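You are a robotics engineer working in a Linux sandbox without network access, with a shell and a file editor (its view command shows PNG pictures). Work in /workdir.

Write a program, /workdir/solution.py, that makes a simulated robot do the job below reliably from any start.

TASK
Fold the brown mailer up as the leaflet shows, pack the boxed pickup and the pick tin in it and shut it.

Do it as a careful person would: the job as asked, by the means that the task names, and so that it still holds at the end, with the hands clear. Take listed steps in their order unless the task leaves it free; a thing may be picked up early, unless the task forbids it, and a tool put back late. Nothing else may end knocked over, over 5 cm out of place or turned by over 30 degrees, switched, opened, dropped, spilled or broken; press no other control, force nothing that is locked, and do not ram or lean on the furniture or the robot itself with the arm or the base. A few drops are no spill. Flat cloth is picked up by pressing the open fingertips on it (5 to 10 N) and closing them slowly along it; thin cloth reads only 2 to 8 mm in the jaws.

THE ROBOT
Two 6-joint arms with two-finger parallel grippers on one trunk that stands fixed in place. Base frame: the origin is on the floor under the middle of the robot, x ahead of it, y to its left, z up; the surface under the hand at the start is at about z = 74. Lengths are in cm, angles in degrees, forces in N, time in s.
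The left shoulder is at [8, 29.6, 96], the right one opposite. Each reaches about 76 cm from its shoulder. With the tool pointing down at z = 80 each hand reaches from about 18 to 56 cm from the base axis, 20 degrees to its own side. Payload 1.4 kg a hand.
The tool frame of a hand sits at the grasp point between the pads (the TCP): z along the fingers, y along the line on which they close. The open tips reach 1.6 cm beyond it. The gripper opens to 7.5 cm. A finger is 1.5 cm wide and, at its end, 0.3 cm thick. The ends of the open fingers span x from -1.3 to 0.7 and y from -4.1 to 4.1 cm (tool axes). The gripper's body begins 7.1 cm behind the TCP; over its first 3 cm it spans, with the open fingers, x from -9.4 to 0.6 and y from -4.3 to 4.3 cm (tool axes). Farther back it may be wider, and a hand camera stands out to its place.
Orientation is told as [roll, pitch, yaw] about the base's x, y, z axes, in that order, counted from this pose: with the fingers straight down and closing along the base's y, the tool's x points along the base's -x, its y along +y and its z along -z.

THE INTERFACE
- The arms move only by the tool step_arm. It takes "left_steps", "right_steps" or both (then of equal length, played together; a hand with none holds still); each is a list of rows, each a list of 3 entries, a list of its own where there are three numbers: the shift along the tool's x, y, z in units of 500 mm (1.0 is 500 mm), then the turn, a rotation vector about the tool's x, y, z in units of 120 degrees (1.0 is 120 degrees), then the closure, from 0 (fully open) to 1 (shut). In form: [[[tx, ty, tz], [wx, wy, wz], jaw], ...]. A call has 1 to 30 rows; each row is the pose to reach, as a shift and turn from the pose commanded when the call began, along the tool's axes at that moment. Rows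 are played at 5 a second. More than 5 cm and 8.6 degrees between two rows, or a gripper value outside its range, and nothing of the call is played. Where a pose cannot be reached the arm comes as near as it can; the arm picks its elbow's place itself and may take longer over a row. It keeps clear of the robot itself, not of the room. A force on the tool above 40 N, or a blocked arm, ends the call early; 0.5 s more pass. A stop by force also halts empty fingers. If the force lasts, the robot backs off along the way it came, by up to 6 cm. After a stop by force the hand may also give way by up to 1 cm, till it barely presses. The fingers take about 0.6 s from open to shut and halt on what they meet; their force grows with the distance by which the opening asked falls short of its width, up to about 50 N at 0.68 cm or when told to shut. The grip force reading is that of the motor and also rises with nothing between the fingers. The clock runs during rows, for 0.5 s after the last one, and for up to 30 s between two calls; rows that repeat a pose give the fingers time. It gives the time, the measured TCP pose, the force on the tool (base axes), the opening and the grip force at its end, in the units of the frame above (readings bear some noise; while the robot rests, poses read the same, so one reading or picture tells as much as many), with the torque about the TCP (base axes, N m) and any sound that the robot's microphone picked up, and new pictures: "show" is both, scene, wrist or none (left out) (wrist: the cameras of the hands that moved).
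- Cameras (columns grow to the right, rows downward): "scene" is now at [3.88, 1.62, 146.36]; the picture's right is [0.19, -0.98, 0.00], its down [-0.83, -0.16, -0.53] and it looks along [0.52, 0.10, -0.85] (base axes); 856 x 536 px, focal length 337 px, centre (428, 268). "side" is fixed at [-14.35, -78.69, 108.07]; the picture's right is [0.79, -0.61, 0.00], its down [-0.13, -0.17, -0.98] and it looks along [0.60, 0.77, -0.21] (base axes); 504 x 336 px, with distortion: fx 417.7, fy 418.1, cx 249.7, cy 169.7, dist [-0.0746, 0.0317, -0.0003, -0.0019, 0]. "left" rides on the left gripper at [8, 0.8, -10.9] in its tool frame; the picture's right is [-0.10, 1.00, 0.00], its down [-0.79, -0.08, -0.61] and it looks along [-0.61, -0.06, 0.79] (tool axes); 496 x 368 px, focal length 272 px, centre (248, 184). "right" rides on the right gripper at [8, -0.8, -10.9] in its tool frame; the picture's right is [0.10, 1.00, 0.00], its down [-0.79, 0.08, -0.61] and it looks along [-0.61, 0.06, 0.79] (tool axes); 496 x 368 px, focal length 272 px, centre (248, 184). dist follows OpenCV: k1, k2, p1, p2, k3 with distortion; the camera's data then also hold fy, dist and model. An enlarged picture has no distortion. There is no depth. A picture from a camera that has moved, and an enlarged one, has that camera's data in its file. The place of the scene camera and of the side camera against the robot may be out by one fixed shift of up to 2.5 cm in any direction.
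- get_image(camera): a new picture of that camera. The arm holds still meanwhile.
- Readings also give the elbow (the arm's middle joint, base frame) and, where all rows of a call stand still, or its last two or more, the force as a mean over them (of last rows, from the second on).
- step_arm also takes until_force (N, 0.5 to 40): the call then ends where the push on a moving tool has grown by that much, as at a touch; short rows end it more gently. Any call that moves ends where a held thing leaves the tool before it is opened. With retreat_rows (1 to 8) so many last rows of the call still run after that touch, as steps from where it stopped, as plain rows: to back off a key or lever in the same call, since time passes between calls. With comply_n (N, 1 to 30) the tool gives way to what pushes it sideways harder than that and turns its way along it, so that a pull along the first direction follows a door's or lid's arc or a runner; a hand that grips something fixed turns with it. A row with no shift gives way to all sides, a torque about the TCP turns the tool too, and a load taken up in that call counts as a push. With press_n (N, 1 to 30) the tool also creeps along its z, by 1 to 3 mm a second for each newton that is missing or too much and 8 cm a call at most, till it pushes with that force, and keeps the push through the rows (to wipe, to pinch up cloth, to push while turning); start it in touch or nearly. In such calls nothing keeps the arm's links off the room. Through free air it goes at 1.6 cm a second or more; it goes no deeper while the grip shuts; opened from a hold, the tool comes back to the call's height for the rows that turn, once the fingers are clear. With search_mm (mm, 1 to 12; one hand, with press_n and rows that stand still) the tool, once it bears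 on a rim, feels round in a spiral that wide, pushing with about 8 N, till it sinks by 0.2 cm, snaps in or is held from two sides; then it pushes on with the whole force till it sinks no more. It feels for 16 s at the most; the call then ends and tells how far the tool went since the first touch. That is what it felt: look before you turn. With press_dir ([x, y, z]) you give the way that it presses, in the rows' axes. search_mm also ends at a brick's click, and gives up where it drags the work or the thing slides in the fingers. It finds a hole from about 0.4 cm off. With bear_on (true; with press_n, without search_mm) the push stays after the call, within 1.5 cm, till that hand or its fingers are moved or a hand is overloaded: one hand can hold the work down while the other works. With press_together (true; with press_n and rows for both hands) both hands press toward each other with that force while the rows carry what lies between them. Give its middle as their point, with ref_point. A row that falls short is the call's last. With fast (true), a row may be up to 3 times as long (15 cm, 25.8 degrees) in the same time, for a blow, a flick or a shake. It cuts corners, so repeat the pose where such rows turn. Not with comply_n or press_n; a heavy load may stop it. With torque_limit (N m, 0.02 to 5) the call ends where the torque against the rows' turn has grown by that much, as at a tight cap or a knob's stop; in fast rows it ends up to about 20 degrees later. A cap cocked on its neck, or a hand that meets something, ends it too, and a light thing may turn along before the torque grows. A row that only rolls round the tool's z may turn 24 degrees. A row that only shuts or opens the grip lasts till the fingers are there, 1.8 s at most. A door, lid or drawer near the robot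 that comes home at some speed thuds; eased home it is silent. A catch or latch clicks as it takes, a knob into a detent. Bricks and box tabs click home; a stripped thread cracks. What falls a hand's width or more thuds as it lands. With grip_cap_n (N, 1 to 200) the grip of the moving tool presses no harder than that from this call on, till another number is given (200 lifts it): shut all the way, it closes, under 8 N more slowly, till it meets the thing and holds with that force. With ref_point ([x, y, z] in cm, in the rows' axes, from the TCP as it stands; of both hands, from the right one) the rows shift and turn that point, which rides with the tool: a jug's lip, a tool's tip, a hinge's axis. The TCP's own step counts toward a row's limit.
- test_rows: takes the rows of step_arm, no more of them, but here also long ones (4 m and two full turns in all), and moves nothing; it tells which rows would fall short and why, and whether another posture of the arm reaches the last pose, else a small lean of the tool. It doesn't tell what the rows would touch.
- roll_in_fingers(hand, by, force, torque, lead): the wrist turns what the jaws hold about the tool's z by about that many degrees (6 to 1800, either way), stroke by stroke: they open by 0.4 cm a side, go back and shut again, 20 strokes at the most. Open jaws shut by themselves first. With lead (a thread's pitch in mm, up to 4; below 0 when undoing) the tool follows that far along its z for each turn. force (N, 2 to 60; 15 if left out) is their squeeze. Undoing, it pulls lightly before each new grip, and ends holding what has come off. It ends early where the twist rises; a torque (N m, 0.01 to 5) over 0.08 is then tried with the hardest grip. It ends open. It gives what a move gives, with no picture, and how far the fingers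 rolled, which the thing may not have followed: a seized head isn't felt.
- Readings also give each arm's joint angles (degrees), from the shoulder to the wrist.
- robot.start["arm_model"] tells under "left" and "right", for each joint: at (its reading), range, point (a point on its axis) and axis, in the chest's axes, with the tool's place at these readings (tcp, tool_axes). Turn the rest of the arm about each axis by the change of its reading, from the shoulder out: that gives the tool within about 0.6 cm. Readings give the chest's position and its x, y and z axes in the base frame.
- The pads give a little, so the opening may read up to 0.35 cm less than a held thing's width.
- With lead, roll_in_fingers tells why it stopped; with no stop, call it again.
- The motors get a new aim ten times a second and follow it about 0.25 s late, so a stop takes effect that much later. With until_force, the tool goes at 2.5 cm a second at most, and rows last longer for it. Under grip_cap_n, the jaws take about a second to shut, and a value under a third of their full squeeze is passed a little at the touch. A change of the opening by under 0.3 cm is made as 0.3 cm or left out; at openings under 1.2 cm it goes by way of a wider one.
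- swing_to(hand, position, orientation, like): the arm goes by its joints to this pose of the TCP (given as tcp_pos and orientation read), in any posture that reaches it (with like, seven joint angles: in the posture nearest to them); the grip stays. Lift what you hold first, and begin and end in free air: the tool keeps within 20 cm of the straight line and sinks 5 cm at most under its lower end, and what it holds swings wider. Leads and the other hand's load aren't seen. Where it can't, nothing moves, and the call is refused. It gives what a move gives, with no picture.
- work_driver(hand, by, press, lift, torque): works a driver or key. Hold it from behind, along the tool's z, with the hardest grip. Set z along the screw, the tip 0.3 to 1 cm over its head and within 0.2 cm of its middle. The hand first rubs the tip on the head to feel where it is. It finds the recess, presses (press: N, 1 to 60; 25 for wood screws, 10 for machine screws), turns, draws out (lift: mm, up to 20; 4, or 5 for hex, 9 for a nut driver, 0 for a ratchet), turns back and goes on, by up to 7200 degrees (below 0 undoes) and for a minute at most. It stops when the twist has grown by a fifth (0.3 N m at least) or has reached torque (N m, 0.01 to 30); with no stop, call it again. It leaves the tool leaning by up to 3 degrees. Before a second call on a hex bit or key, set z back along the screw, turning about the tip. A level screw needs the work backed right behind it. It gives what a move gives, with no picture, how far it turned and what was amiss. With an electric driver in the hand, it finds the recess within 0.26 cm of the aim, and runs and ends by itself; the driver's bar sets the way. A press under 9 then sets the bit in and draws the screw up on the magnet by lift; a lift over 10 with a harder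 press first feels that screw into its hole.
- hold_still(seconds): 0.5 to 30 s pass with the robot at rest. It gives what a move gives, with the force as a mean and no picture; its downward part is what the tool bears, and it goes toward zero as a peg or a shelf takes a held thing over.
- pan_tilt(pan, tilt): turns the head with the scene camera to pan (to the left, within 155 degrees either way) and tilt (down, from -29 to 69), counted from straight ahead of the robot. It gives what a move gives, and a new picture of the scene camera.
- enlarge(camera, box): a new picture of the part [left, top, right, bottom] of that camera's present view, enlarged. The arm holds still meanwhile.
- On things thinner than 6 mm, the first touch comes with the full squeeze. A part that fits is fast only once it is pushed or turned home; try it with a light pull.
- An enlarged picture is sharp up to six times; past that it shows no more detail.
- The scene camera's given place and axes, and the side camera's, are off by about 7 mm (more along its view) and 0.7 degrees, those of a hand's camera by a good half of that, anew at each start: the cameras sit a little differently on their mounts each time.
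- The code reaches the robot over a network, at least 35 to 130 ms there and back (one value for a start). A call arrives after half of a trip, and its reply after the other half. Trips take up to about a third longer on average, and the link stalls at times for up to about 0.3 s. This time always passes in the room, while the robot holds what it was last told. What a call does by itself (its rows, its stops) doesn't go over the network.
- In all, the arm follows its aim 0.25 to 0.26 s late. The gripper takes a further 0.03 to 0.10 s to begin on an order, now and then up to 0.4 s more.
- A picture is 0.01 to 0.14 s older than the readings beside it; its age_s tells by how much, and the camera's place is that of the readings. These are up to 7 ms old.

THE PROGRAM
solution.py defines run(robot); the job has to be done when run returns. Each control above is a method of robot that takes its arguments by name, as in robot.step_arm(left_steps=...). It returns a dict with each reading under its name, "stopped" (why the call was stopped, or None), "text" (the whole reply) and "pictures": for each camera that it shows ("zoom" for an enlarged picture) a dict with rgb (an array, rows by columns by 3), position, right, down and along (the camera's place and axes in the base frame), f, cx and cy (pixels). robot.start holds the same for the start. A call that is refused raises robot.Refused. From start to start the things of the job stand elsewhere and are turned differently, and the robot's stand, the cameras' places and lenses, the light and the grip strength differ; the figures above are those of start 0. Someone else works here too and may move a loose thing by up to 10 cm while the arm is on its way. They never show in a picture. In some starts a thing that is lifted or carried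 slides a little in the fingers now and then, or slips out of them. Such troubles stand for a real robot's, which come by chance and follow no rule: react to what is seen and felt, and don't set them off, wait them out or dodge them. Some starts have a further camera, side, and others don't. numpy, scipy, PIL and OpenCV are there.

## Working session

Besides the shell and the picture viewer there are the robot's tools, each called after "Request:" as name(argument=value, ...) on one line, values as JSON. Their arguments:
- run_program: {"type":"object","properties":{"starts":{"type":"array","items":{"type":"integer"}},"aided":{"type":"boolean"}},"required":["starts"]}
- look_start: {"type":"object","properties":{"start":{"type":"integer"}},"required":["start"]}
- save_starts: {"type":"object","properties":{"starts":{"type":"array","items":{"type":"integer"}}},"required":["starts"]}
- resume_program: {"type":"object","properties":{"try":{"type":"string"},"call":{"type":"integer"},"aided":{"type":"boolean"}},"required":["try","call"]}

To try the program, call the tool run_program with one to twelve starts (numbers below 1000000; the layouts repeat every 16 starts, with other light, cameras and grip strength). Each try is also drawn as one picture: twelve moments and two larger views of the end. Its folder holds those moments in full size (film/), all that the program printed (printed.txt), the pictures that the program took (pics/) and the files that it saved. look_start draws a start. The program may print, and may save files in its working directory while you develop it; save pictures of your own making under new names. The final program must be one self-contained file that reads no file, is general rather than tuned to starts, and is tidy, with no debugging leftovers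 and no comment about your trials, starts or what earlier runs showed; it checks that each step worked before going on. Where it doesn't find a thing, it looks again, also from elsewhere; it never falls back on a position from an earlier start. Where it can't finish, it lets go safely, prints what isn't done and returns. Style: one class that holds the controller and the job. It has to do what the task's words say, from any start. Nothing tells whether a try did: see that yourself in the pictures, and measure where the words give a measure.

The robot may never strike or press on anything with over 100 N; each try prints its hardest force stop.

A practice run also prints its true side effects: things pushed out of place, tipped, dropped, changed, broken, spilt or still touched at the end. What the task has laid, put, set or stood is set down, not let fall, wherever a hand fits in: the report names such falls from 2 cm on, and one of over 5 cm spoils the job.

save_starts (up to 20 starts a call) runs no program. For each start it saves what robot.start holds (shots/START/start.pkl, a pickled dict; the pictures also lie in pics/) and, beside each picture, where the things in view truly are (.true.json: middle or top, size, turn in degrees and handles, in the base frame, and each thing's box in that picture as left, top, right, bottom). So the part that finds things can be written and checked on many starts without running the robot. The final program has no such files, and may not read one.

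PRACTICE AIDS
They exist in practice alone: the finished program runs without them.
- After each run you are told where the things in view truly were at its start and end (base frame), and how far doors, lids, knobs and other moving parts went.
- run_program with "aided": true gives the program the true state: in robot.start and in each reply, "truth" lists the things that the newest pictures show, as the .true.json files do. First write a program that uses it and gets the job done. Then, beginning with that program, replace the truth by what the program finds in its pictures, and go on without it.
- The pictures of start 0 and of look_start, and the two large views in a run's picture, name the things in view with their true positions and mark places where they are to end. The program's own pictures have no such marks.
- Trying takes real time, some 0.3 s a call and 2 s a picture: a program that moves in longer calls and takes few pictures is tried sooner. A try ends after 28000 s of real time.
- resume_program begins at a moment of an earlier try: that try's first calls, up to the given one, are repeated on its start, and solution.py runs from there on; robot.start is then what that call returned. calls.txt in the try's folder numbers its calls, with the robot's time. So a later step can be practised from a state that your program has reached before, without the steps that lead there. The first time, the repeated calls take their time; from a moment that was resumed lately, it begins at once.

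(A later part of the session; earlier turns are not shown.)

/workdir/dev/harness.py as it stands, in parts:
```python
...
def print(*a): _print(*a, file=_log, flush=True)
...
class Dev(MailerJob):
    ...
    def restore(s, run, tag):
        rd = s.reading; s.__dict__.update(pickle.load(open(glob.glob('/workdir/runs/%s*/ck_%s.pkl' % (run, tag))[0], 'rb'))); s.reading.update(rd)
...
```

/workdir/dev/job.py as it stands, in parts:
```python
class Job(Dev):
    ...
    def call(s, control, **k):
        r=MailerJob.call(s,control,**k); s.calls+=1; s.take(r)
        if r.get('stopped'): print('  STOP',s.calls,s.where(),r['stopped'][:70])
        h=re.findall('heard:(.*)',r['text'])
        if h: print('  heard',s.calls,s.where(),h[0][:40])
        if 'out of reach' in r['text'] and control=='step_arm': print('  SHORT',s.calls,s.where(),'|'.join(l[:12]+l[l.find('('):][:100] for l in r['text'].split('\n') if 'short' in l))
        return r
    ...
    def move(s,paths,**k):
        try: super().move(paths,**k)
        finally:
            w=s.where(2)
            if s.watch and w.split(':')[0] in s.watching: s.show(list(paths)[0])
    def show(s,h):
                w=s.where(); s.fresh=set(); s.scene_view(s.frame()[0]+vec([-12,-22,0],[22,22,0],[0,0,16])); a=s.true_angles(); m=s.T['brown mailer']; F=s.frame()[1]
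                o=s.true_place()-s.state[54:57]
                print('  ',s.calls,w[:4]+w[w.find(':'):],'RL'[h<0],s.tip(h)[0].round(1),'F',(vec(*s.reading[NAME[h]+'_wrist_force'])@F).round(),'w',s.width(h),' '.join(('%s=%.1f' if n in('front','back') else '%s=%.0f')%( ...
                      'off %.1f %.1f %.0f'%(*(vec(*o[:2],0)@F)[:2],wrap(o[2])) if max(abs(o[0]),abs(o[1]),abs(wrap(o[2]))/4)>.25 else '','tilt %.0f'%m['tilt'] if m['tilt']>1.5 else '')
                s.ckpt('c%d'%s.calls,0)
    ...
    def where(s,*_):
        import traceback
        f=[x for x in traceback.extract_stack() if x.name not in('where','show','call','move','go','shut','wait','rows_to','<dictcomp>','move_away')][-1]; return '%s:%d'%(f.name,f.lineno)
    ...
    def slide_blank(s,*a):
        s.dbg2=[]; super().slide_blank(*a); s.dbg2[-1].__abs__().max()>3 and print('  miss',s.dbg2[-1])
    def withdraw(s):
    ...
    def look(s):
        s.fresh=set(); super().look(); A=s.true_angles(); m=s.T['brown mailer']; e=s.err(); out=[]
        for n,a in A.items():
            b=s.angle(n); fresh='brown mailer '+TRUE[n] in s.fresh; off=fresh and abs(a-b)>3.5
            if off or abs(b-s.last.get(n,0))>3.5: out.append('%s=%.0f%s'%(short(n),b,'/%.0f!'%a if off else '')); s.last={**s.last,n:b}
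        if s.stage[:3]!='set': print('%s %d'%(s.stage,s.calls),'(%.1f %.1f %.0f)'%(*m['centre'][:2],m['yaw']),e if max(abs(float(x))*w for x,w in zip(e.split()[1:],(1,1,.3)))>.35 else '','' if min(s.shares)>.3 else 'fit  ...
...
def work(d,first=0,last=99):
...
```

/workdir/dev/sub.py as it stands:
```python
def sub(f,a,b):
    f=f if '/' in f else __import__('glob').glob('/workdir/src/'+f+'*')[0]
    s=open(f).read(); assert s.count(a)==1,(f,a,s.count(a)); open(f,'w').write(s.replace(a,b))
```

Request:
resume_program(try="089_start13", call=240, aided=true)

```text
start 13: the program ran to its end; ended at 769 s after 191 calls; force stops 0; side effects: none; picture: runs/093_start13/film.png
truly, at the start (base frame, cm): brown mailer middle [35.2, -3.3, 74.1], turned -79.0 degrees; boxed pickup middle [46.8, 24.4, 75.3], turned -12.0 degrees; brown mailer inside top [35.6, -3.2, 74.3], turned -79.0 degrees; pick tin middle [36.5, -35.6, 74.8], turned 139.0 degrees; brown mailer left outer wall middle [32.9, 9.3, 74.1], turned to -0.0 degrees (shut 90.0, open 0.0); brown mailer left wall top middle [32.2, 13.0, 74.1], turned to 0.0 degrees (shut 90.0, open 0.0); brown mailer left front ear middle [24.3, 6.4, 74.1], turned to -0.0 degrees (shut 90.0, open 0.0); brown mailer left inner wall middle [31.5, 16.6, 74.1], turned to 0.0 degrees (shut 90.0, open 0.0); brown mailer left back ear middle [41.9, 9.6, 74.1], turned to 0.0 degrees (shut 90.0, open 0.0); brown mailer front wall middle [26.3, -5.0, 74.1], turned to 0.0 degrees (shut 90.0, open 0.0); brown mailer back wall middle [44.2, -1.6, 74.1], turned to -0.0 degrees (shut 90.0, open 0.0); brown mailer right wall top middle [38.3, -19.6, 74.1], turned to 0.0 degrees (shut 90.0, open 0.0); brown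 mailer right inner wall middle [38.9, -23.3, 74.1], turned to 0.0 degrees (shut 90.0, open 0.0); brown mailer right front ear middle [28.5, -16.3, 74.1], turned to -0.0 degrees (shut 90.0, open 0.0); brown mailer right outer wall middle [37.6, -15.9, 74.1], turned to -0.0 degrees (shut 90.0, open 0.0); brown mailer left lid wing middle [51.0, 10.6, 74.1], turned to 0.0 degrees (shut 90.0, open 0.0)
truly, at the end (base frame, cm): brown mailer middle [39.6, -0.6, 74.1], turned -81.0 degrees; brown mailer inside top [40.0, -0.6, 74.3], turned -81.0 degrees; pick tin middle [40.5, -3.9, 75.1], turned 153.0 degrees; brown mailer left wall top middle [38.2, 8.3, 81.1], turned to 88.6 degrees (shut 90.0, open 0.0); brown mailer right wall top middle [41.0, -9.5, 81.1], turned to 86.9 degrees (shut 90.0, open 0.0); brown mailer right front ear middle [37.9, -10.0, 77.5], turned to 89.5 degrees (shut 90.0, open 0.0); brown mailer left outer wall middle [38.1, 8.6, 77.6], turned to 89.6 degrees (shut 90.0, open 0.0); brown mailer right outer wall middle [41.1, -9.9, 77.6], turned to 89.6 degrees (shut 90.0, open 0.0); brown mailer left back ear middle [41.2, 8.7, 77.4], turned to 89.5 degrees (shut 90.0, open 0.0); brown mailer left inner wall middle [38.2, 7.9, 77.7], turned to 90.8 degrees (shut 90.0, open 0.0); brown mailer right inner wall middle [41.0, -9.2, 77.7], turned to 92.5 degrees (shut 90.0, open 0.0); brown mailer left front ear middle [35.1, 7.8, 77.5], turned to 89.5 degrees (shut 90.0, open 0.0); brown mailer right lid wing middle [41.1, -8.6, 78.3], turned to 92.5 degrees (shut 90.0, open 0.0); brown mailer left lid wing middle [38.6, 7.0, 78.3], turned to 100.9 degrees (shut 90.0, open 0.0); brown mailer right back ear middle [44.1, -9.1, 77.4], turned to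 89.5 degrees (shut 90.0, open 0.0); brown mailer lid middle [39.7, -0.6, 80.8], turned to 91.4 degrees (shut 90.0, open 0.0)
truly, parts that move: brown mailer left outer wall turns from 90 (shut) to 0 (open) degrees: -0 at the start, -0 to 90.4 on the way, 89.6 at the end; brown mailer left wall top turns from 90 (shut) to 0 (open) degrees: 0 at the start, 0 to 98.3 on the way, 88.6 at the end; brown mailer left front ear turns from 90 (shut) to 0 (open) degrees: -0 at the start, -0 to 92.5 on the way, 89.5 at the end; brown mailer left inner wall turns from 90 (shut) to 0 (open) degrees: 0 at the start, 0 to 110.6 on the way, 90.8 at the end; brown mailer left back ear turns from 90 (shut) to 0 (open) degrees: 0 at the start, 0 to 90.3 on the way, 89.5 at the end; brown mailer front wall turns from 90 (shut) to 0 (open) degrees: 0 at the start, 0 to 92 on the way, 89.4 at the end; brown mailer back wall turns from 90 (shut) to 0 (open) degrees: -0 at the start, -0 to 92.4 on the way, 91 at the end; brown mailer right wall top turns from 90 (shut) to 0 (open) degrees: 0 at the start, 0 to 99.3 on the way, 86.9 at the end
```

```bash
cd /workdir && dev/l 1
```

```text
== runs/093_start13
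  pried Ri 17/14
   262 pres:1052 R [8.3 2.3 3.1] F [ 1. -4.  1.] w 3.04 Ro=90 Rt=99 Ri=58  
  STOP 263 press_tabs:1052 stopped in row 2 (right hand): the held thing left the tool; the comma
   265 pres:1052 R [8.4 2.2 3.1] F [-1.  1.  2.] w 2.62 Ro=89 Rt=87 Ri=77  
  STOP 266 press_tabs:1052 stopped in row 2 (right hand): the held thing left the tool; the comma
   268 pres:1052 R [8.5 2.3 3.2] F [-0.  2. -1.] w 2.08 Ro=90 Rt=82 Ri=85  
  STOP 269 press_tabs:1052 stopped in row 2 (right hand): the held thing left the tool; the comma
   271 pres:1052 R [8.6 2.3 3.2] F [ 0.  0. -2.] w 1.6 Ro=89 Rt=75 Ri=96  
  STOP 272 press_tabs:1052 stopped in row 2 (right hand): the held thing left the tool; the comma
   274 pres:1052 R [8.8 2.3 3.2] F [-1.  2. -4.] w 1.22 Ro=90 Rt=70 Ri=105  
   276 pres:1052 R [8.8 2.3 3.2] F [-2.  2. -1.] w 1.09 Ro=90 Rt=70 Ri=107  
  heard 277 press_tabs:1055  click, click
   278 pres:1055 R [9.1 1.5 2. ] F [ 1. -3.  1.] w 1.34 Ro=90 Rt=80 Ri=99  
   280 pres:1058 R [9.1 1.  1.5] F [-0. -1. 13.] w 1.34 Ro=90 Rt=86 Ri=94  
   282 pres:1059 R [8.8 1.8 2.8] F [ 1.  1. -1.] w 1.34 Ro=90 Rt=87 Ri=92  
fold_sideR 289 (39.3 0.4 -81)    front=87 back=89 Rfe=93/90! Ro=90 Rt=86 Ri=94 Lfe=88/92! Lbe=98/88!
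  pried Li 14/10
   301 pres:1052 L [-8.3  1.6  2.2] F [-1. -1.  3.] w 3.26 Lo=89 Lt=98 Li=63  
   303 pres:1052 L [-8.4  1.8  2.3] F [ 3.  2. -0.] w 2.69 Lo=90 Lt=86 Li=78  
  STOP 304 press_tabs:1052 stopped in row 2 (left hand): the held thing left the tool; the comman
   306 pres:1052 L [-8.6  1.7  2.6] F [ 3.  1. -3.] w 2.02 Lo=90 Lt=77 Li=92  
  STOP 307 press_tabs:1052 stopped in row 2 (left hand): the held thing left the tool; the comman
   309 pres:1052 L [-8.8  1.7  2.8] F [-0. -1. -3.] w 1.44 Lo=90 Lt=71 Li=103  
   311 pres:1052 L [-8.9  1.7  2.8] F [ 4.  2. -3.] w 1.18 Lo=90 Lt=70 Li=107  
   313 pres:1052 L [-9.   1.7  2.8] F [ 5.  2. -0.] w 0.93 Lo=90 Lt=70 Li=110  
   315 pres:1055 L [-8.9  1.6  2.1] F [-1.  1.  2.] w 1.31 Lo=90 Lt=69 Li=109  
   317 pres:1055 L [-9.1  1.5  1.9] F [ 0.  0. 11.] w 1.34 Lo=90 Lt=69 Li=109  
   319 pres:1055 L [-9.1  1.6  1.9] F [3. 2. 8.] w 0.86 Lo=90 Lt=73 Li=107  
   321 pres:1055 L [-9.1  1.5  1.8] F [-0.  1. 14.] w 0.86 Lo=90 Lt=73 Li=107  
  heard 322 press_tabs:1055  click, click
   323 pres:1055 L [-9.   1.3  1.5] F [ 0.  2. 15.] w 1.44 Lo=90 Lt=90 Li=91  
   325 pres:1058 L [-9.   1.5  1.7] F [ 2.  3. 10.] w 1.44 Lo=90 Lt=90 Li=90  
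   327 pres:1059 L [-8.8  1.9  2.9] F [-0.  1. -2.] w 1.47 Lo=90 Lt=89 Li=91  
fold_sideL 334 (39.3 0.1 -81)    Rfe=93/90! Lbe=97/90! Lo=90 Lt=86 Li=94
packR 352 (39.1 -0.3 -80)    Rfe=93/90! Lbe=97/90!
packL 371 (39.1 -0.3 -80)    Rfe=93/90! Lbe=97/90!
fold_tuckR 393 (39.7 -0.6 -81)    tuck=75 Rfe=93/90! Lbe=97/90!
fold_wingR 406 (39.9 -0.5 -80)    lid=1 Rfe=93/90! Rw=94 Lbe=97/90!
fold_wingL 419 (39.7 -0.6 -81)    Rfe=93/90! Lbe=97/90! Lw=100
shut_lidR 431 (39.6 -0.6 -81)    lid=91 tuck=82 Rfe=93/90! Lbe=97/90!
END 431 [[40.5, -3.9, 75.1], [39.2, 2.7, 75.6]]
```

View /workdir/runs/093_start13/film.png

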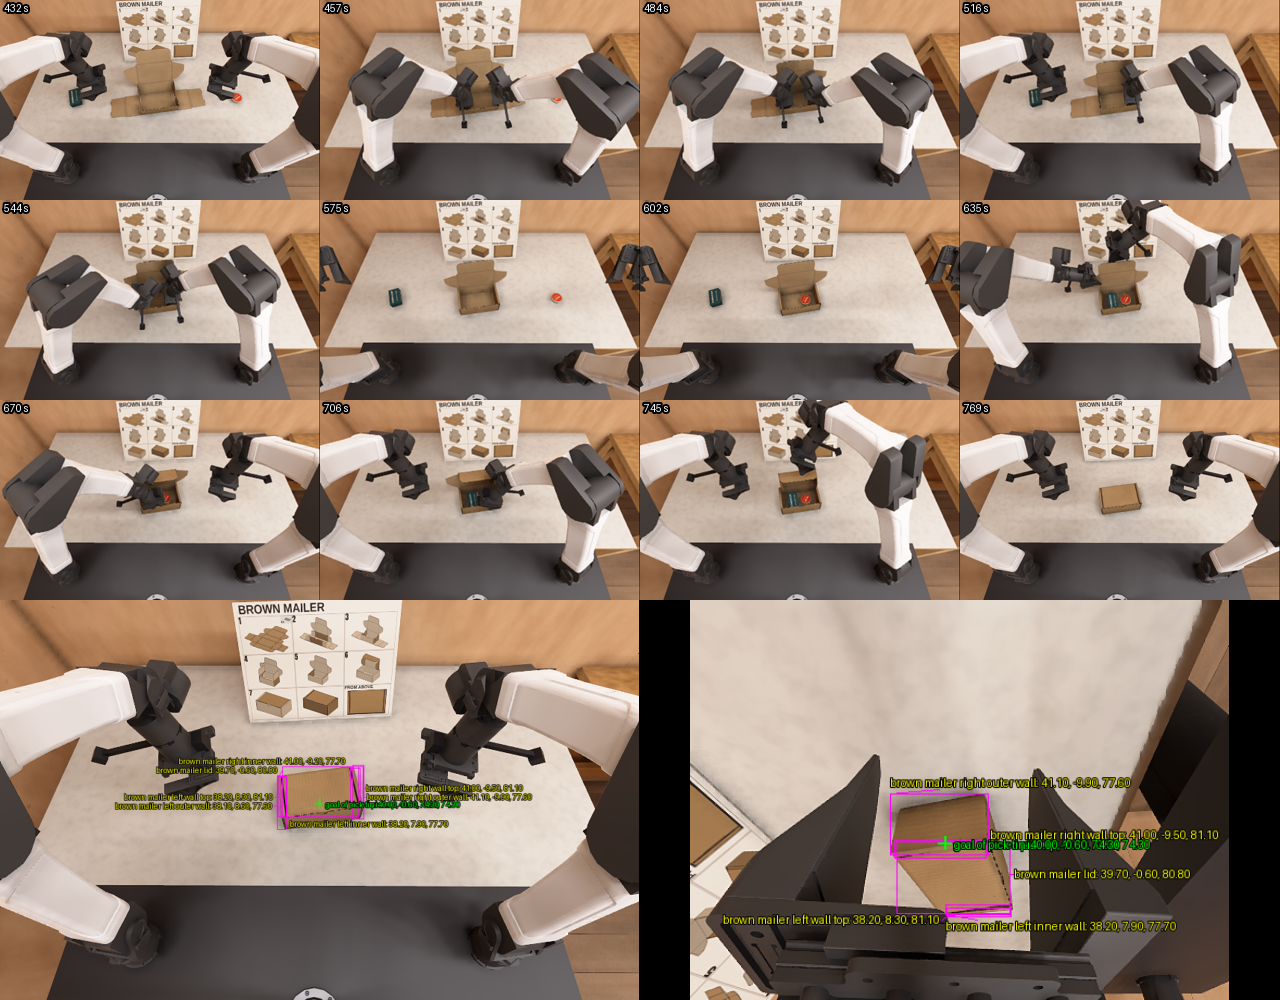

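```bash
cd /workdir && cp -r src old/src_093; ls runs/093_start13 runs/093_start13/film; tail -5 runs/093_start13/printed.txt
```

```text
runs/093_start13:
calls.txt
ck_10.pkl
ck_10.txt
ck_11.pkl
ck_11.txt
ck_12.pkl
ck_12.txt
ck_13.pkl
ck_13.txt
ck_14.pkl
ck_14.txt
ck_7.pkl
ck_7.txt
ck_8.pkl
ck_8.txt
ck_9.pkl
ck_9.txt
ck_c262.pkl
ck_c265.pkl
ck_c268.pkl
ck_c271.pkl
ck_c274.pkl
ck_c276.pkl
ck_c278.pkl
ck_c280.pkl
ck_c282.pkl
ck_c301.pkl
ck_c303.pkl
ck_c306.pkl
ck_c309.pkl
ck_c311.pkl
ck_c313.pkl
ck_c315.pkl
ck_c317.pkl
ck_c319.pkl
ck_c321.pkl
ck_c323.pkl
ck_c325.pkl
ck_c327.pkl
film
film.png
log.txt
pics
printed.txt
rec_15.pkl
rec_16.pkl
rec_17.pkl
rec_18.pkl
rec_19.pkl
rec_20.pkl
rec_21.pkl
rec_22.pkl
rec_23.pkl
rec_24.pkl
rec_25.pkl
rec_26.pkl
solution.py

runs/093_start13/film:
00_432s.png
01_457s.png
02_484s.png
03_516s.png
04_544s.png
05_575s.png
06_602s.png
07_635s.png
08_670s.png
09_706s.png
10_745s.png
11_769s.png
```

```bash
cd /workdir && dev/mk full; cat dev/l
```

```text
#!/bin/bash
cd /workdir; d=$(ls -d runs/* | sort -t/ -k2 -n | tail -${1:-1}); for x in $d; do echo "== $x"; cat $x/log.txt $x/printed.txt 2>/dev/null | cut -c1-220; done
```

Request:
run_program(starts=[2,8,5], aided=true)

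```text
start 2: the program ran to its end; ended at 780 s after 395 calls; force stops 0; side effects: none; picture: runs/094_start2/film.png
truly, at the start (base frame, cm): brown mailer middle [35.8, 3.0, 74.1], turned -119.0 degrees; boxed pickup middle [45.0, 36.7, 75.3], turned -80.0 degrees; brown mailer inside top [36.1, 2.8, 74.3], turned -119.0 degrees; pick tin middle [34.5, -25.9, 74.8], turned -159.0 degrees; brown mailer right wall top middle [27.6, -11.5, 74.1], turned to 0.0 degrees (shut 90.0, open 0.0); brown mailer right outer wall middle [29.5, -8.2, 74.1], turned to -0.0 degrees (shut 90.0, open 0.0); brown mailer right inner wall middle [25.8, -14.7, 74.1], turned to 0.0 degrees (shut 90.0, open 0.0); brown mailer right front ear middle [22.3, -2.7, 74.1], turned to -0.0 degrees (shut 90.0, open 0.0); brown mailer right back ear middle [37.9, -11.5, 74.1], turned to 0.0 degrees (shut 90.0, open 0.0); brown mailer front wall middle [27.9, 7.4, 74.1], turned to 0.0 degrees (shut 90.0, open 0.0); brown mailer back wall middle [43.7, -1.5, 74.1], turned to -0.0 degrees (shut 90.0, open 0.0); brown mailer right lid wing middle [46.2, -15.3, 74.1], turned to 0.0 degrees (shut 90.0, open 0.0); brown mailer lid middle [51.5, -5.9, 74.1], turned to -0.0 degrees (shut 90.0, open 0.0); brown mailer left front ear middle [33.6, 17.4, 74.1], turned to -0.0 degrees (shut 90.0, open 0.0); brown mailer left outer wall middle [42.1, 14.1, 74.1], turned to -0.0 degrees (shut 90.0, open 0.0); brown mailer left back ear middle [49.2, 8.6, 74.1], turned to 0.0 degrees (shut 90.0, open 0.0)
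truly, at the end (base frame, cm): brown mailer middle [40.6, -0.2, 74.1], turned -87.0 degrees; boxed pickup middle [40.6, 3.2, 75.6], turned 3.0 degrees; brown mailer inside top [41.0, -0.2, 74.3], turned -87.0 degrees; pick tin middle [41.0, -3.7, 75.1], turned 152.0 degrees; brown mailer left wall top middle [40.2, 8.8, 81.1], turned to 88.5 degrees (shut 90.0, open 0.0); brown mailer right wall top middle [41.1, -9.2, 81.1], turned to 89.0 degrees (shut 90.0, open 0.0); brown mailer left outer wall middle [40.1, 9.1, 77.6], turned to 89.6 degrees (shut 90.0, open 0.0); brown mailer right front ear middle [37.9, -9.4, 77.5], turned to 89.5 degrees (shut 90.0, open 0.0); brown mailer right outer wall middle [41.1, -9.6, 77.6], turned to 89.6 degrees (shut 90.0, open 0.0); brown mailer left front ear middle [37.0, 8.6, 77.5], turned to 89.5 degrees (shut 90.0, open 0.0); brown mailer left inner wall middle [40.2, 8.4, 77.7], turned to 90.9 degrees (shut 90.0, open 0.0); brown mailer left back ear middle [43.2, 8.9, 77.4], turned to 89.5 degrees (shut 90.0, open 0.0); brown mailer right inner wall middle [41.0, -8.9, 77.7], turned to 90.4 degrees (shut 90.0, open 0.0); brown mailer right lid wing middle [41.2, -8.3, 78.3], turned to 92.0 degrees (shut 90.0, open 0.0); brown mailer left lid wing middle [40.4, 7.4, 78.3], turned to 102.7 degrees (shut 90.0, open 0.0); brown mailer right back ear middle [44.1, -9.1, 77.4], turned to 89.5 degrees (shut 90.0, open 0.0)
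truly, parts that move: brown mailer right wall top turns from 90 (shut) to 0 (open) degrees: 0 at the start, 0 to 99.3 on the way, 89 at the end; brown mailer right outer wall turns from 90 (shut) to 0 (open) degrees: -0 at the start, -0 to 90.3 on the way, 89.6 at the end; brown mailer right inner wall turns from 90 (shut) to 0 (open) degrees: 0 at the start, 0 to 109.5 on the way, 90.4 at the end; brown mailer right front ear turns from 90 (shut) to 0 (open) degrees: -0 at the start, -67.2 to 156.9 on the way, 89.5 at the end; brown mailer right back ear turns from 90 (shut) to 0 (open) degrees: 0 at the start, -47.8 to 153.8 on the way, 89.5 at the end; brown mailer front wall turns from 90 (shut) to 0 (open) degrees: 0 at the start, 0 to 157.7 on the way, 89.4 at the end; brown mailer back wall turns from 90 (shut) to 0 (open) degrees: -0 at the start, -0.1 to 153.2 on the way, 91 at the end; brown mailer right lid wing turns from 90 (shut) to 0 (open) degrees: 0 at the start, -23.1 to 155 on the way, 92 at the end

start 8: the program ran to its end; ended at 778 s after 391 calls; force stops 0; side effects: none; picture: runs/094_start8/film.png
truly, at the start (base frame, cm): brown mailer middle [35.0, 3.6, 74.1], turned -77.0 degrees; boxed pickup middle [48.4, 48.4, 75.3], turned -43.0 degrees; brown mailer inside top [35.4, 3.7, 74.3], turned -77.0 degrees; pick tin middle [40.9, -35.8, 74.8], turned 62.0 degrees; brown mailer right front ear middle [28.8, -9.5, 74.1], turned to -0.0 degrees (shut 90.0, open 0.0); brown mailer front wall middle [26.2, 1.7, 74.1], turned to 0.0 degrees (shut 90.0, open 0.0); brown mailer right outer wall middle [37.8, -8.8, 74.1], turned to -0.0 degrees (shut 90.0, open 0.0); brown mailer right wall top middle [38.6,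 -12.5, 74.1], turned to 0.0 degrees (shut 90.0, open 0.0); brown mailer right inner wall middle [39.5, -16.2, 74.1], turned to 0.0 degrees (shut 90.0, open 0.0); brown mailer right back ear middle [46.3, -5.6, 74.1], turned to 0.0 degrees (shut 90.0, open 0.0); brown mailer left front ear middle [23.7, 12.9, 74.1], turned to -0.0 degrees (shut 90.0, open 0.0); brown mailer left inner wall middle [30.6, 23.5, 74.1], turned to 0.0 degrees (shut 90.0, open 0.0); brown mailer back wall middle [43.9, 5.6, 74.1], turned to -0.0 degrees (shut 90.0, open 0.0); brown mailer left outer wall middle [32.2, 16.1, 74.1], turned to -0.0 degrees (shut 90.0, open 0.0); brown mailer left wall top middle [31.4, 19.8, 74.1], turned to 0.0 degrees (shut 90.0, open 0.0); brown mailer right lid wing middle [55.0, -2.9, 74.1], turned to 0.0 degrees (shut 90.0, open 0.0)
truly, at the end (base frame, cm): brown mailer middle [45.6, -6.6, 74.1], turned -77.0 degrees; boxed pickup middle [44.9, -3.1, 75.6], turned 13.0 degrees; brown mailer inside top [46.0, -6.5, 74.3], turned -77.0 degrees; pick tin middle [48.2, -9.3, 75.1], turned 108.0 degrees; brown mailer left lid wing middle [49.0, 5.2, 86.5], turned to 1.0 degrees (shut 90.0, open 0.0); brown mailer left wall top middle [43.6, 2.2, 81.1], turned to 88.9 degrees (shut 90.0, open 0.0); brown mailer right wall top middle [47.6, -15.4, 81.1], turned to 85.4 degrees (shut 90.0, open 0.0); brown mailer right front ear middle [44.5, -16.1, 77.5], turned to 89.5 degrees (shut 90.0, open 0.0); brown mailer left outer wall middle [43.5, 2.5, 77.6], turned to 89.6 degrees (shut 90.0, open 0.0); brown mailer right lid wing middle [54.0, -15.8, 86.5], turned to -2.9 degrees (shut 90.0, open 0.0); brown mailer left back ear middle [46.6, 2.9, 77.4],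 turned to 89.5 degrees (shut 90.0, open 0.0); brown mailer right outer wall middle [47.7, -15.7, 77.6], turned to 89.6 degrees (shut 90.0, open 0.0); brown mailer left inner wall middle [43.7, 1.8, 77.7], turned to 90.5 degrees (shut 90.0, open 0.0); brown mailer left front ear middle [40.5, 1.5, 77.5], turned to 89.5 degrees (shut 90.0, open 0.0); brown mailer right inner wall middle [47.5, -15.0, 77.7], turned to 93.9 degrees (shut 90.0, open 0.0); brown mailer right back ear middle [50.6, -14.7, 77.4], turned to 89.5 degrees (shut 90.0, open 0.0)
truly, parts that move: brown mailer right front ear turns from 90 (shut) to 0 (open) degrees: -0 at the start, -52.7 to 162.9 on the way, 89.5 at the end; brown mailer front wall turns from 90 (shut) to 0 (open) degrees: 0 at the start, 0 to 153.3 on the way, 89.5 at the end; brown mailer right outer wall turns from 90 (shut) to 0 (open) degrees: -0 at the start, -0 to 90.3 on the way, 89.6 at the end; brown mailer right wall top turns from 90 (shut) to 0 (open) degrees: 0 at the start, 0 to 99.1 on the way, 85.4 at the end; brown mailer right inner wall turns from 90 (shut) to 0 (open) degrees: 0 at the start, 0 to 109.4 on the way, 93.9 at the end; brown mailer right back ear turns from 90 (shut) to 0 (open) degrees: 0 at the start, -56.5 to 154.4 on the way, 89.5 at the end; brown mailer left front ear turns from 90 (shut) to 0 (open) degrees: -0 at the start, -52.7 to 159.6 on the way, 89.5 at the end; brown mailer left inner wall turns from 90 (shut) to 0 (open) degrees: 0 at the start, -1.1 to 109.6 on the way, 90.5 at the end

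start 5: the program ran to its end; ended at 469 s after 230 calls; force stops 0; side effects: none; picture: runs/094_start5/film.png
truly, at the start (base frame, cm): brown mailer middle [45.9, -4.2, 74.1], turned -112.0 degrees; boxed pickup middle [37.8, 30.5, 75.3], turned 118.0 degrees; brown mailer inside top [46.3, -4.3, 74.3], turned -112.0 degrees; pick tin middle [44.9, -31.8, 74.8], turned 54.0 degrees; brown mailer left front ear middle [41.8, 9.8, 74.1], turned to -0.0 degrees (shut 90.0, open 0.0); brown mailer front wall middle [37.5, -0.8, 74.1], turned to 0.0 degrees (shut 90.0, open 0.0); brown mailer left outer wall middle [50.6, 7.7, 74.1], turned to -0.0 degrees (shut 90.0, open 0.0); brown mailer left wall top middle [52.0, 11.2, 74.1], turned to 0.0 degrees (shut 90.0, open 0.0); brown mailer left inner wall middle [53.4, 14.7, 74.1], turned to 0.0 degrees (shut 90.0, open 0.0); brown mailer right front ear middle [33.3, -11.5, 74.1], turned to -0.0 degrees (shut 90.0, open 0.0); brown mailer right inner wall middle [38.4, -23.0, 74.1], turned to 0.0 degrees (shut 90.0, open 0.0); brown mailer left back ear middle [58.5, 3.2, 74.1], turned to 0.0 degrees (shut 90.0, open 0.0); brown mailer right wall top middle [39.7, -19.6, 74.1], turned to 0.0 degrees (shut 90.0, open 0.0); brown mailer right outer wall middle [41.1, -16.1, 74.1], turned to -0.0 degrees (shut 90.0, open 0.0); brown mailer back wall middle [54.4, -7.6, 74.1], turned to -0.0 degrees (shut 90.0, open 0.0); brown mailer right back ear middle [49.9, -18.2, 74.1], turned to 0.0 degrees (shut 90.0, open 0.0)
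truly, at the end (base frame, cm): brown mailer middle [38.3, -4.1, 74.1], turned -107.0 degrees; boxed pickup middle [41.9, 42.1, 75.3], turned -161.0 degrees; brown mailer inside top [38.7, -4.3, 74.3], turned -107.0 degrees; pick tin middle [40.5, -40.7, 74.8], turned 36.0 degrees; brown mailer right lid wing middle [43.9, -17.2, 86.0], turned to 0.0 degrees (shut 90.0, open 0.0); brown mailer right inner wall middle [32.3, -23.5, 74.3], turned to 0.2 degrees (shut 90.0, open 0.0); brown mailer left inner wall middle [44.4, 15.2, 74.3], turned to -0.0 degrees (shut 90.0, open 0.0); brown mailer right wall top middle [33.4, -20.0, 74.2], turned to 0.1 degrees (shut 90.0, open 0.0); brown mailer left wall top middle [43.3, 11.7, 74.2], turned to 1.2 degrees (shut 90.0, open 0.0); brown mailer left front ear middle [37.4, 5.5, 77.9], turned to 91.9 degrees (shut 90.0, open 0.0); brown mailer right back ear middle [39.7, -14.1, 78.1], turned to 87.0 degrees (shut 90.0, open 0.0); brown mailer right outer wall middle [34.5, -16.4, 74.2], turned to 0.5 degrees (shut 90.0, open 0.0); brown mailer left outer wall middle [42.2, 8.1, 74.2], turned to 0.1 degrees (shut 90.0, open 0.0); brown mailer right front ear middle [28.3, -13.0, 77.3], turned to -16.7 degrees (shut 90.0, open 0.0); brown mailer left lid wing middle [50.4, 3.3, 86.0], turned to -1.7 degrees (shut 90.0, open 0.0); brown mailer left back ear middle [45.0, 3.0, 78.1], turned to 94.1 degrees (shut 90.0, open 0.0)
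truly, parts that move: brown mailer left front ear turns from 90 (shut) to 0 (open) degrees: -0 at the start, -33.7 to 155.8 on the way, 91.9 at the end; brown mailer front wall turns from 90 (shut) to 0 (open) degrees: 0 at the start, 0 to 148.5 on the way, 79.8 at the end; brown mailer left outer wall turns from 90 (shut) to 0 (open) degrees: -0 at the start, -0 to 2.1 on the way, 0.1 at the end; brown mailer left wall top turns from 90 (shut) to 0 (open) degrees: 0 at the start, 0 to 1.3 on the way, 1.2 at the end; brown mailer left inner wall turns from 90 (shut) to 0 (open) degrees: 0 at the start, 0 to 0 on the way, -0 at the end; brown mailer right front ear turns from 90 (shut) to 0 (open) degrees: -0 at the start, -33.7 to 0.8 on the way, -16.7 at the end; brown mailer right inner wall turns from 90 (shut) to 0 (open) degrees: 0 at the start, 0 to 0.7 on the way, 0.2 at the end; brown mailer left back ear turns from 90 (shut) to 0 (open) degrees: 0 at the start, -70 to 159.9 on the way, 94.1 at the end
```

```bash
cd /workdir && dev/l 3 | grep -v "held thing"
```

```text
== runs/094_start2
plan 1 [32.5  0. ] [38.  0.]
slide_blank 74 (31.3 -0.3 -91)   
  pried Rw 11/11
raise_backR 137 (30.4 0.8 -90)    front=23 back=81 lid=5 Rw=13
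slide_blank 153 (39.7 0.1 -93)    front=18 back=75
crease_backR 172 (39.7 0.1 -93)    back=80 Rbe=-20 Rw=-3 Lbe=-26
raise_frontR 190 (40.6 0.6 -87)    front=94 Rfe=-37 Lfe=-37
fold_earsR 207 (40.8 0.6 -87)    front=82 Rfe=93 Rbe=92
fold_earsL 224 (40.7 0.6 -87)    back=69 Lfe=89/92! Lbe=91
  pried Ri 17/14
  heard 257 press_tabs:1055  click, click
fold_sideR 266 (40.6 0.7 -87)    front=88 back=89 Rfe=93/90! Ro=90 Rt=86 Ri=94
  pried Li 9/8
  heard 289 press_tabs:1055  click, click
fold_sideL 298 (40.5 0.6 -87)    lid=1 Rfe=93/90! Rt=86/89! Lo=89 Lt=86 Li=93
packR 316 (40.3 0.2 -86)    Rfe=93/90! Rt=86/89!
packL 335 (40.3 0.3 -86)    Rfe=93/90!
fold_tuckR 357 (40.6 -0.2 -87)    tuck=77 Rfe=93/90!
fold_wingR 370 (40.9 -0.2 -87)    Rfe=93/90! Rw=94
fold_wingL 383 (40.7 -0.2 -87)    Rfe=93/90! Lw=109/103!
shut_lidR 395 (40.6 -0.2 -87)    lid=91 tuck=90 Rfe=93/90! Lw=109/103!
END 395 [[41.0, -3.7, 75.1], [40.6, 3.2, 75.6]]
== runs/094_start5
plan -1 [38.  0.] [38.  0.]
slide_blank 74 (36.1 -0.4 -90)   
  pried Lw 11/11
raise_backL 137 (35.5 -1.2 -89)    front=25 back=81 lid=5 Lw=14
crease_backL 156 (35.4 -1.4 -90)    lid=1 Rbe=-40 Lbe=-32 Lw=-2
raise_frontL 174 (37.4 -2.1 -101)    front=88 Rfe=-15 Lfe=-5/-17!
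fold_earsL 191 (38.3 -4.1 -107)    Lfe=15 Lbe=95
fold_earsL 204 (38.3 -4.1 -107)    front=79 Lfe=94
IK 210 right slack -2 [ 37.  10. 173. 141. -11. -35.]
  SHORT 211 fold_ears:1166 right hand o(row 18: joint 3 at its end (1 is at the shoulder); short by 2.5 cm and 0.0 degrees)
  upset a pose is out of reach w 0.0 0.0
IK 211 right slack -1 [ 33. -14. 148. 142. -14. -39.]
  SHORT 212 withdraw:1382 right hand o(row 4: the arm would meet the robot's body; short by 0.4 cm and 0.0 degrees)
fold_earsR 219 (38.3 -4.2 -107)    back=73 Rfe=-26/-17! Rbe=93/87!
IK 221 right slack -2 [ 42.  12. 174. 141.  -8. -32.]
  SHORT 222 fold_ears:1166 right hand o(row 7: the arm would meet the robot's body; short by 0.4 cm and 0.0 degrees)
  upset a pose is out of reach w 0.0 0.0
  SHORT 223 withdraw:1382 right hand o(row 3: the arm would meet the robot's body; short by 0.8 cm and 0.0 degrees)
fold_earsR 230 (38.3 -4.1 -107)    Rfe=-26/-17! Rbe=93/87!
NOT DONE the right ears are not in
== runs/094_start8
plan 1 [32.5  0. ] [38.  0.]
slide_blank 57 (32.8 -0.9 -90)   
  pried Rw 9/10
raise_backR 120 (31.4 0.7 -89)    front=24 back=80 lid=7 Rw=13
slide_blank 136 (40.9 -0.7 -93)    front=19 back=76
crease_backR 155 (40.8 -0.6 -93)    back=81 lid=2 Rbe=-24 Rw=-4 Lbe=-30
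raise_frontR 173 (41.0 0.1 -88)    front=90 Rfe=-27 Lfe=-27
fold_earsR 190 (42.1 2.4 -81)    Rfe=8 Rbe=92
fold_earsR 202 (42.4 2.9 -78)    front=78 Rfe=98
fold_earsL 219 (42.4 2.9 -78)    front=81 back=70 Lfe=96 Lbe=90
  pried Ri 15/12
  heard 254 press_tabs:1055  click, click
fold_sideR 263 (42.3 3.2 -78)    front=86 back=89 Rfe=98/90! Ro=90 Rt=86 Ri=94
  pried Li 4/-1
  pried Li 17/2
IK 276 left slack -6 [ -3.  36. 187. 107.  25. -64.]
  SHORT 277 fold_side:1191 left hand ou(row 30: joint 4 at its end (1 is at the shoulder); short by 0.4 cm and 1.0 degrees)
  upset a pose is out of reach w 0.0 7.48
IK 278 left slack -3 [ 10.   7. 171. 113.  37. -55.]
  SHORT 279 withdraw:1382 left hand ou(row 7: joint 3 at its end (1 is at the shoulder); short by 1.3 cm and 0.0 degrees)
fold_sideL 287 (44.6 -6.5 -79)  fit [0.8 0.5 0.2]  Rfe=98/90! Rbe=105/90! Rw=99/-3! Lbe=-56 Lo=29 Lt=8/12! Li=8/3!
  heard 306 press_tabs:1055  click, click
fold_sideL 315 (44.9 -6.7 -76)  fit [0.6 0.5 0. ]  back=85 lid=17 Rfe=99/90! Rbe=105/90! Rw=99/-3! Lfe=93 Lbe=-56/90! Lo=89 Lt=86 Li=94
  upset the grip missed w 0.0 7.49
packR 330 (44.9 -6.7 -76)  fit [0.5 0.5 0. ]  Rfe=120/90! Rbe=105/90! Rw=-13/-3! Lfe=86/90! Lbe=-62/90! Lw=-12/-1!
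packR 349 (45.4 -6.6 -75)  fit [0.5 0.5 0. ]  Rfe=121/90! Rbe=105/90! Rw=-13/-3! Lfe=86/90! Lbe=-62/90! Lw=-20/-1!
packL 368 (45.2 -6.4 -76)  fit [0.6 0.5 0. ]  back=90 lid=12 Rfe=121/90! Rbe=105/90! Rw=-14/-3! Lfe=85/90! Lbe=-62/90! Lw=-21/-1!
IK 371 right slack -37 [ 19.  62.  62. 172. -52. -82.]
  SHORT 372 fold_tuck:1332 right hand o(row 6: joint 4 at its end (1 is at the shoulder); short by 3.5 cm and 7.0 degrees)
  upset a pose is out of reach w 1.12 0.25
IK 372 right slack -33 [  -2.   53.   53.  188.  -39. -100.]
  SHORT 373 withdraw:1382 right hand o(row 3: joint 4 at its end (1 is at the shoulder); short by 0.9 cm and 1.0 degrees)
fold_tuckR 380 (45.4 -6.6 -76)  fit [0.6 0.5 0. ]  tuck=8 Rfe=122/90! Rbe=105/90! Rw=-10/-3! Lfe=84/90! Lbe=-64/90! Lw=-21/1!
IK 382 right slack -34 [ 18.  62.  62. 171. -52. -82.]
  SHORT 383 fold_tuck:1332 right hand o(row 6: joint 4 at its end (1 is at the shoulder); short by 2.1 cm and 5.0 degrees)
  upset a pose is out of reach w 1.06 0.25
IK 383 right slack -33 [  -2.   53.   53.  188.  -42. -103.]
  SHORT 384 withdraw:1382 right hand o(row 3: joint 4 at its end (1 is at the shoulder); short by 0.9 cm and 1.0 degrees)
fold_tuckR 391 (45.6 -6.6 -77)  fit [0.5 0.4 0. ]  Rfe=121/90! Rbe=76/90! Rw=-12/-3! Lfe=77/90! Lbe=-64/90! Lw=-18/1!
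NOT DONE the tuck flap is not folded
```

```bash
cd /workdir
python3 - <<'EOF'
import sys; sys.path.insert(0,'dev')
from sub import sub
sub('dev/job.py',"    def show(s,h):","""    split=0
    def go(s,h,*w,**k):
        n=s.split if s.split and s.where().split(':')[0] in s.watching else len(w)
        for i in range(0,len(w),n): s.move({h:w[i:i+n]},**k)
    def show(s,h):""")
sub('dev/job.py',"        if r.get('stopped'): print(","        if r.get('stopped') and ('held thing' not in r['stopped'] or s.carrying): print(")
sub('dev/job.py',"off=fresh and abs(a-b)>3.5","off=fresh and abs(a-b)>(12 if 'ear' in n[0] else 3.5)")
sub('dev/job.py',"s.dbg2[-1].__abs__().max()>3 and print('  miss',s.dbg2[-1])","len(s.dbg2)>2 and print('  miss',*s.dbg2)")
EOF
cat runs/094_start8/ck_{2,4,5}.txt runs/094_start5/ck_{2,4,5}.txt
cat > dev/r.py <<'EOF'
def run(robot):
    d=Job(robot); d.restore('094_start8','5'); d.give_up=1; d.split=2
    d.watch=['front','front ear','back ear']; d.watching=('fold_ears',); work(d,5,5)
EOF
dev/mk r
```

```text
CALL 120
CALL 155
CALL 173
CALL 137
CALL 156
CALL 174
```

Request:
resume_program(try="094_start8", call=173, aided=true)

```text
start 8: the program ran to its end; ended at 376 s after 59 calls; force stops 0; side effects: none; picture: runs/095_start8/film.png
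truly, at the start (base frame, cm): brown mailer middle [35.0, 3.6, 74.1], turned -77.0 degrees; boxed pickup middle [48.4, 48.4, 75.3], turned -43.0 degrees; brown mailer inside top [35.4, 3.7, 74.3], turned -77.0 degrees; pick tin middle [40.9, -35.8, 74.8], turned 62.0 degrees; brown mailer right front ear middle [28.8, -9.5, 74.1], turned to -0.0 degrees (shut 90.0, open 0.0); brown mailer front wall middle [26.2, 1.7, 74.1], turned to 0.0 degrees (shut 90.0, open 0.0); brown mailer right outer wall middle [37.8, -8.8, 74.1], turned to -0.0 degrees (shut 90.0, open 0.0); brown mailer right wall top middle [38.6, -12.5, 74.1], turned to 0.0 degrees (shut 90.0, open 0.0); brown mailer right inner wall middle [39.5, -16.2, 74.1], turned to 0.0 degrees (shut 90.0, open 0.0); brown mailer right back ear middle [46.3, -5.6, 74.1], turned to 0.0 degrees (shut 90.0, open 0.0); brown mailer left front ear middle [23.7, 12.9, 74.1], turned to -0.0 degrees (shut 90.0, open 0.0); brown mailer left inner wall middle [30.6, 23.5, 74.1], turned to 0.0 degrees (shut 90.0, open 0.0); brown mailer back wall middle [43.9, 5.6, 74.1], turned to -0.0 degrees (shut 90.0, open 0.0); brown mailer left outer wall middle [32.2, 16.1, 74.1], turned to -0.0 degrees (shut 90.0, open 0.0); brown mailer left wall top middle [31.4, 19.8, 74.1], turned to 0.0 degrees (shut 90.0, open 0.0); brown mailer right lid wing middle [55.0, -2.9, 74.1], turned to 0.0 degrees (shut 90.0, open 0.0)
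truly, at the end (base frame, cm): brown mailer middle [41.2, 0.3, 74.1], turned -86.0 degrees; boxed pickup middle [48.4, 48.4, 75.3], turned -43.0 degrees; brown mailer inside top [41.6, 0.3, 74.3], turned -86.0 degrees; pick tin middle [42.4, -40.7, 74.8], turned 50.0 degrees; brown mailer left inner wall middle [39.9, 20.5, 74.2], turned to -0.0 degrees (shut 90.0, open 0.0); brown mailer right inner wall middle [42.4, -20.0, 74.2], turned to -0.0 degrees (shut 90.0, open 0.0); brown mailer left lid wing middle [48.3, 11.5, 86.3], turned to -1.2 degrees (shut 90.0, open 0.0); brown mailer left wall top middle [40.1, 16.8, 74.2], turned to 0.0 degrees (shut 90.0, open 0.0); brown mailer right wall top middle [42.2, -16.3, 74.2], turned to 0.4 degrees (shut 90.0, open 0.0); brown mailer right lid wing middle [49.7, -10.0, 86.3], turned to -2.7 degrees (shut 90.0, open 0.0); brown mailer left front ear middle [33.1, 11.0, 77.2], turned to -28.7 degrees (shut 90.0, open 0.0); brown mailer left outer wall middle [40.4, 13.0, 74.2], turned to 0.0 degrees (shut 90.0, open 0.0); brown mailer right front ear middle [38.0, -8.8, 77.8], turned to 94.3 degrees (shut 90.0, open 0.0); brown mailer right outer wall middle [42.0, -12.5, 74.2], turned to 0.0 degrees (shut 90.0, open 0.0); brown mailer left back ear middle [48.0, 11.9, 77.2], turned to -29.1 degrees (shut 90.0, open 0.0); brown mailer right back ear middle [45.5, -8.4, 77.9], turned to 90.8 degrees (shut 90.0, open 0.0)
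truly, parts that move: brown mailer right front ear turns from 90 (shut) to 0 (open) degrees: -0 at the start, -52.7 to 159.9 on the way, 94.3 at the end; brown mailer front wall turns from 90 (shut) to 0 (open) degrees: 0 at the start, 0 to 153.3 on the way, 80.4 at the end; brown mailer right outer wall turns from 90 (shut) to 0 (open) degrees: -0 at the start, -0 to 3 on the way, 0 at the end; brown mailer right wall top turns from 90 (shut) to 0 (open) degrees: 0 at the start, 0 to 0.4 on the way, 0.4 at the end; brown mailer right inner wall turns from 90 (shut) to 0 (open) degrees: 0 at the start, 0 to 0 on the way, -0 at the end; brown mailer right back ear turns from 90 (shut) to 0 (open) degrees: 0 at the start, -56.5 to 154.2 on the way, 90.8 at the end; brown mailer left front ear turns from 90 (shut) to 0 (open) degrees: -0 at the start, -52.7 to 0.8 on the way, -28.7 at the end; brown mailer left inner wall turns from 90 (shut) to 0 (open) degrees: 0 at the start, 0 to 0.7 on the way, -0 at the end
```

```bash
cd /workdir && dev/l 1
```

```text
== runs/095_start8
   177 fold:1166 R [13.6 11.4  1.3] F [ 2.  3. -1.] w 0.0 front=91.5 Rfe=-29 Rbe=-23  
   179 fold:1166 R [12.3  7.7  1.5] F [-1.  5. -3.] w 0.0 front=91.5 Rfe=-29 Rbe=-6  
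   181 fold:1166 R [12.9  5.5  1.9] F [ 0.  4. -2.] w 0.0 front=91.5 Rfe=-29 Rbe=19  
   183 fold:1166 R [12.1  3.5  2.6] F [ 1.  4. -2.] w 0.0 front=91.5 Rfe=-29 Rbe=46  
   185 fold:1166 R [10.3  2.1  2.8] F [ 1.  2. -0.] w 0.0 front=91.5 Rfe=-29 Rbe=75  
   187 fold:1166 R [8.2 2.1 2.7] F [ 1.  2. -2.] w 0.0 front=91.5 Rfe=-29 Rbe=103  
   189 fold:1166 R [6.6 3.3 2.9] F [ 1. -2.  2.] w 0.0 front=91.5 Rfe=-29 Rbe=132  
   191 fold:1166 R [5.7 4.2 3. ] F [ 1. -3.  2.] w 0.0 front=91.5 Rfe=-29 Rbe=154  
   193 fold:1168 R [5.7 4.2 3. ] F [ 0. -1.  2.] w 0.0 front=91.4 Rfe=-29 Rbe=154  
   195 fold:1170 R [7.7 2.4 2.7] F [-0.  1. -2.] w 0.0 front=91.4 Rfe=-29 Rbe=114  
   197 fold:1170 R [10.4  2.4  3. ] F [ 0. -1.  2.] w 0.0 front=91.4 Rfe=-29 Rbe=91  
   199 fold:1170 R [18.3  2.4  7.7] F [-0.  0. -3.] w 0.0 front=91.4 Rfe=-29 Rbe=91  
   201 fold:1166 R [ 13.1 -11.5   2.1] F [1. 1. 2.] w 0.0 front=91.4 Rfe=-29 Rbe=91  
   203 fold:1166 R [12.5 -7.2  2.4] F [ 1. -3.  0.] w 0.0 front=91.4 Rfe=-16 Rbe=91  
   205 fold:1166 R [13.  -5.2  2.5] F [-0. -2.  1.] w 0.0 front=91.4 Rfe=10 Rbe=91  
   207 fold:1166 R [12.5 -4.   2. ] F [ 2. -7.  3.] w 0.0 front=95.0 Rfe=27 Rbe=91  
   209 fold:1166 R [10.9 -2.5  2. ] F [ 2. -4.  1.] w 0.0 front=92.6 Rfe=64 Rbe=91 off -0.2 0.1 2 
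   211 fold:1166 R [ 8.6 -2.   2. ] F [ 4. -3.  1.] w 0.0 front=92.5 Rfe=111 Rbe=91 off -0.2 0.1 2 
   213 fold:1166 R [ 6.5 -3.2  1.9] F [ 0.  3. -1.] w 0.0 front=82.3 Rfe=144 Rbe=91 off -0.2 0.1 2 
   215 fold:1166 R [ 5.9 -4.1  1.9] F [ 1.  2. -1.] w 0.0 front=80.7 Rfe=160 Rbe=91 off -0.2 0.1 2 
   217 fold:1168 R [ 5.9 -4.1  1.9] F [ 1.  2. -2.] w 0.0 front=80.4 Rfe=160 Rbe=91 off -0.2 0.1 2 
   219 fold:1170 R [ 7.6 -1.8  2.1] F [ 0. -4.  0.] w 0.0 front=80.4 Rfe=121 Rbe=91 off -0.2 0.1 2 
   221 fold:1170 R [10.2 -2.2  2. ] F [-1.  3. -1.] w 0.0 front=80.4 Rfe=94 Rbe=91 off -0.2 0.1 2 
   223 fold:1170 R [18.5 -2.7  7. ] F [-0.  0. -2.] w 0.0 front=80.4 Rfe=94 Rbe=91 off -0.2 0.1 2 
   225 fold:1173 R [18.5 -2.7 12.8] F [-0.  0. -2.] w 0.0 front=80.4 Rfe=94 Rbe=91 off -0.2 0.1 2 
   227 fold:1173 L [-4.6 -1.5 12.7] F [-1.  0. -2.] w 0.0 front=80.4 Rfe=94 Rbe=91 off -0.3 0.0 2 
fold_earsR 232 (41.2 0.3 -86)    front=80 Rfe=96 Rbe=92
```

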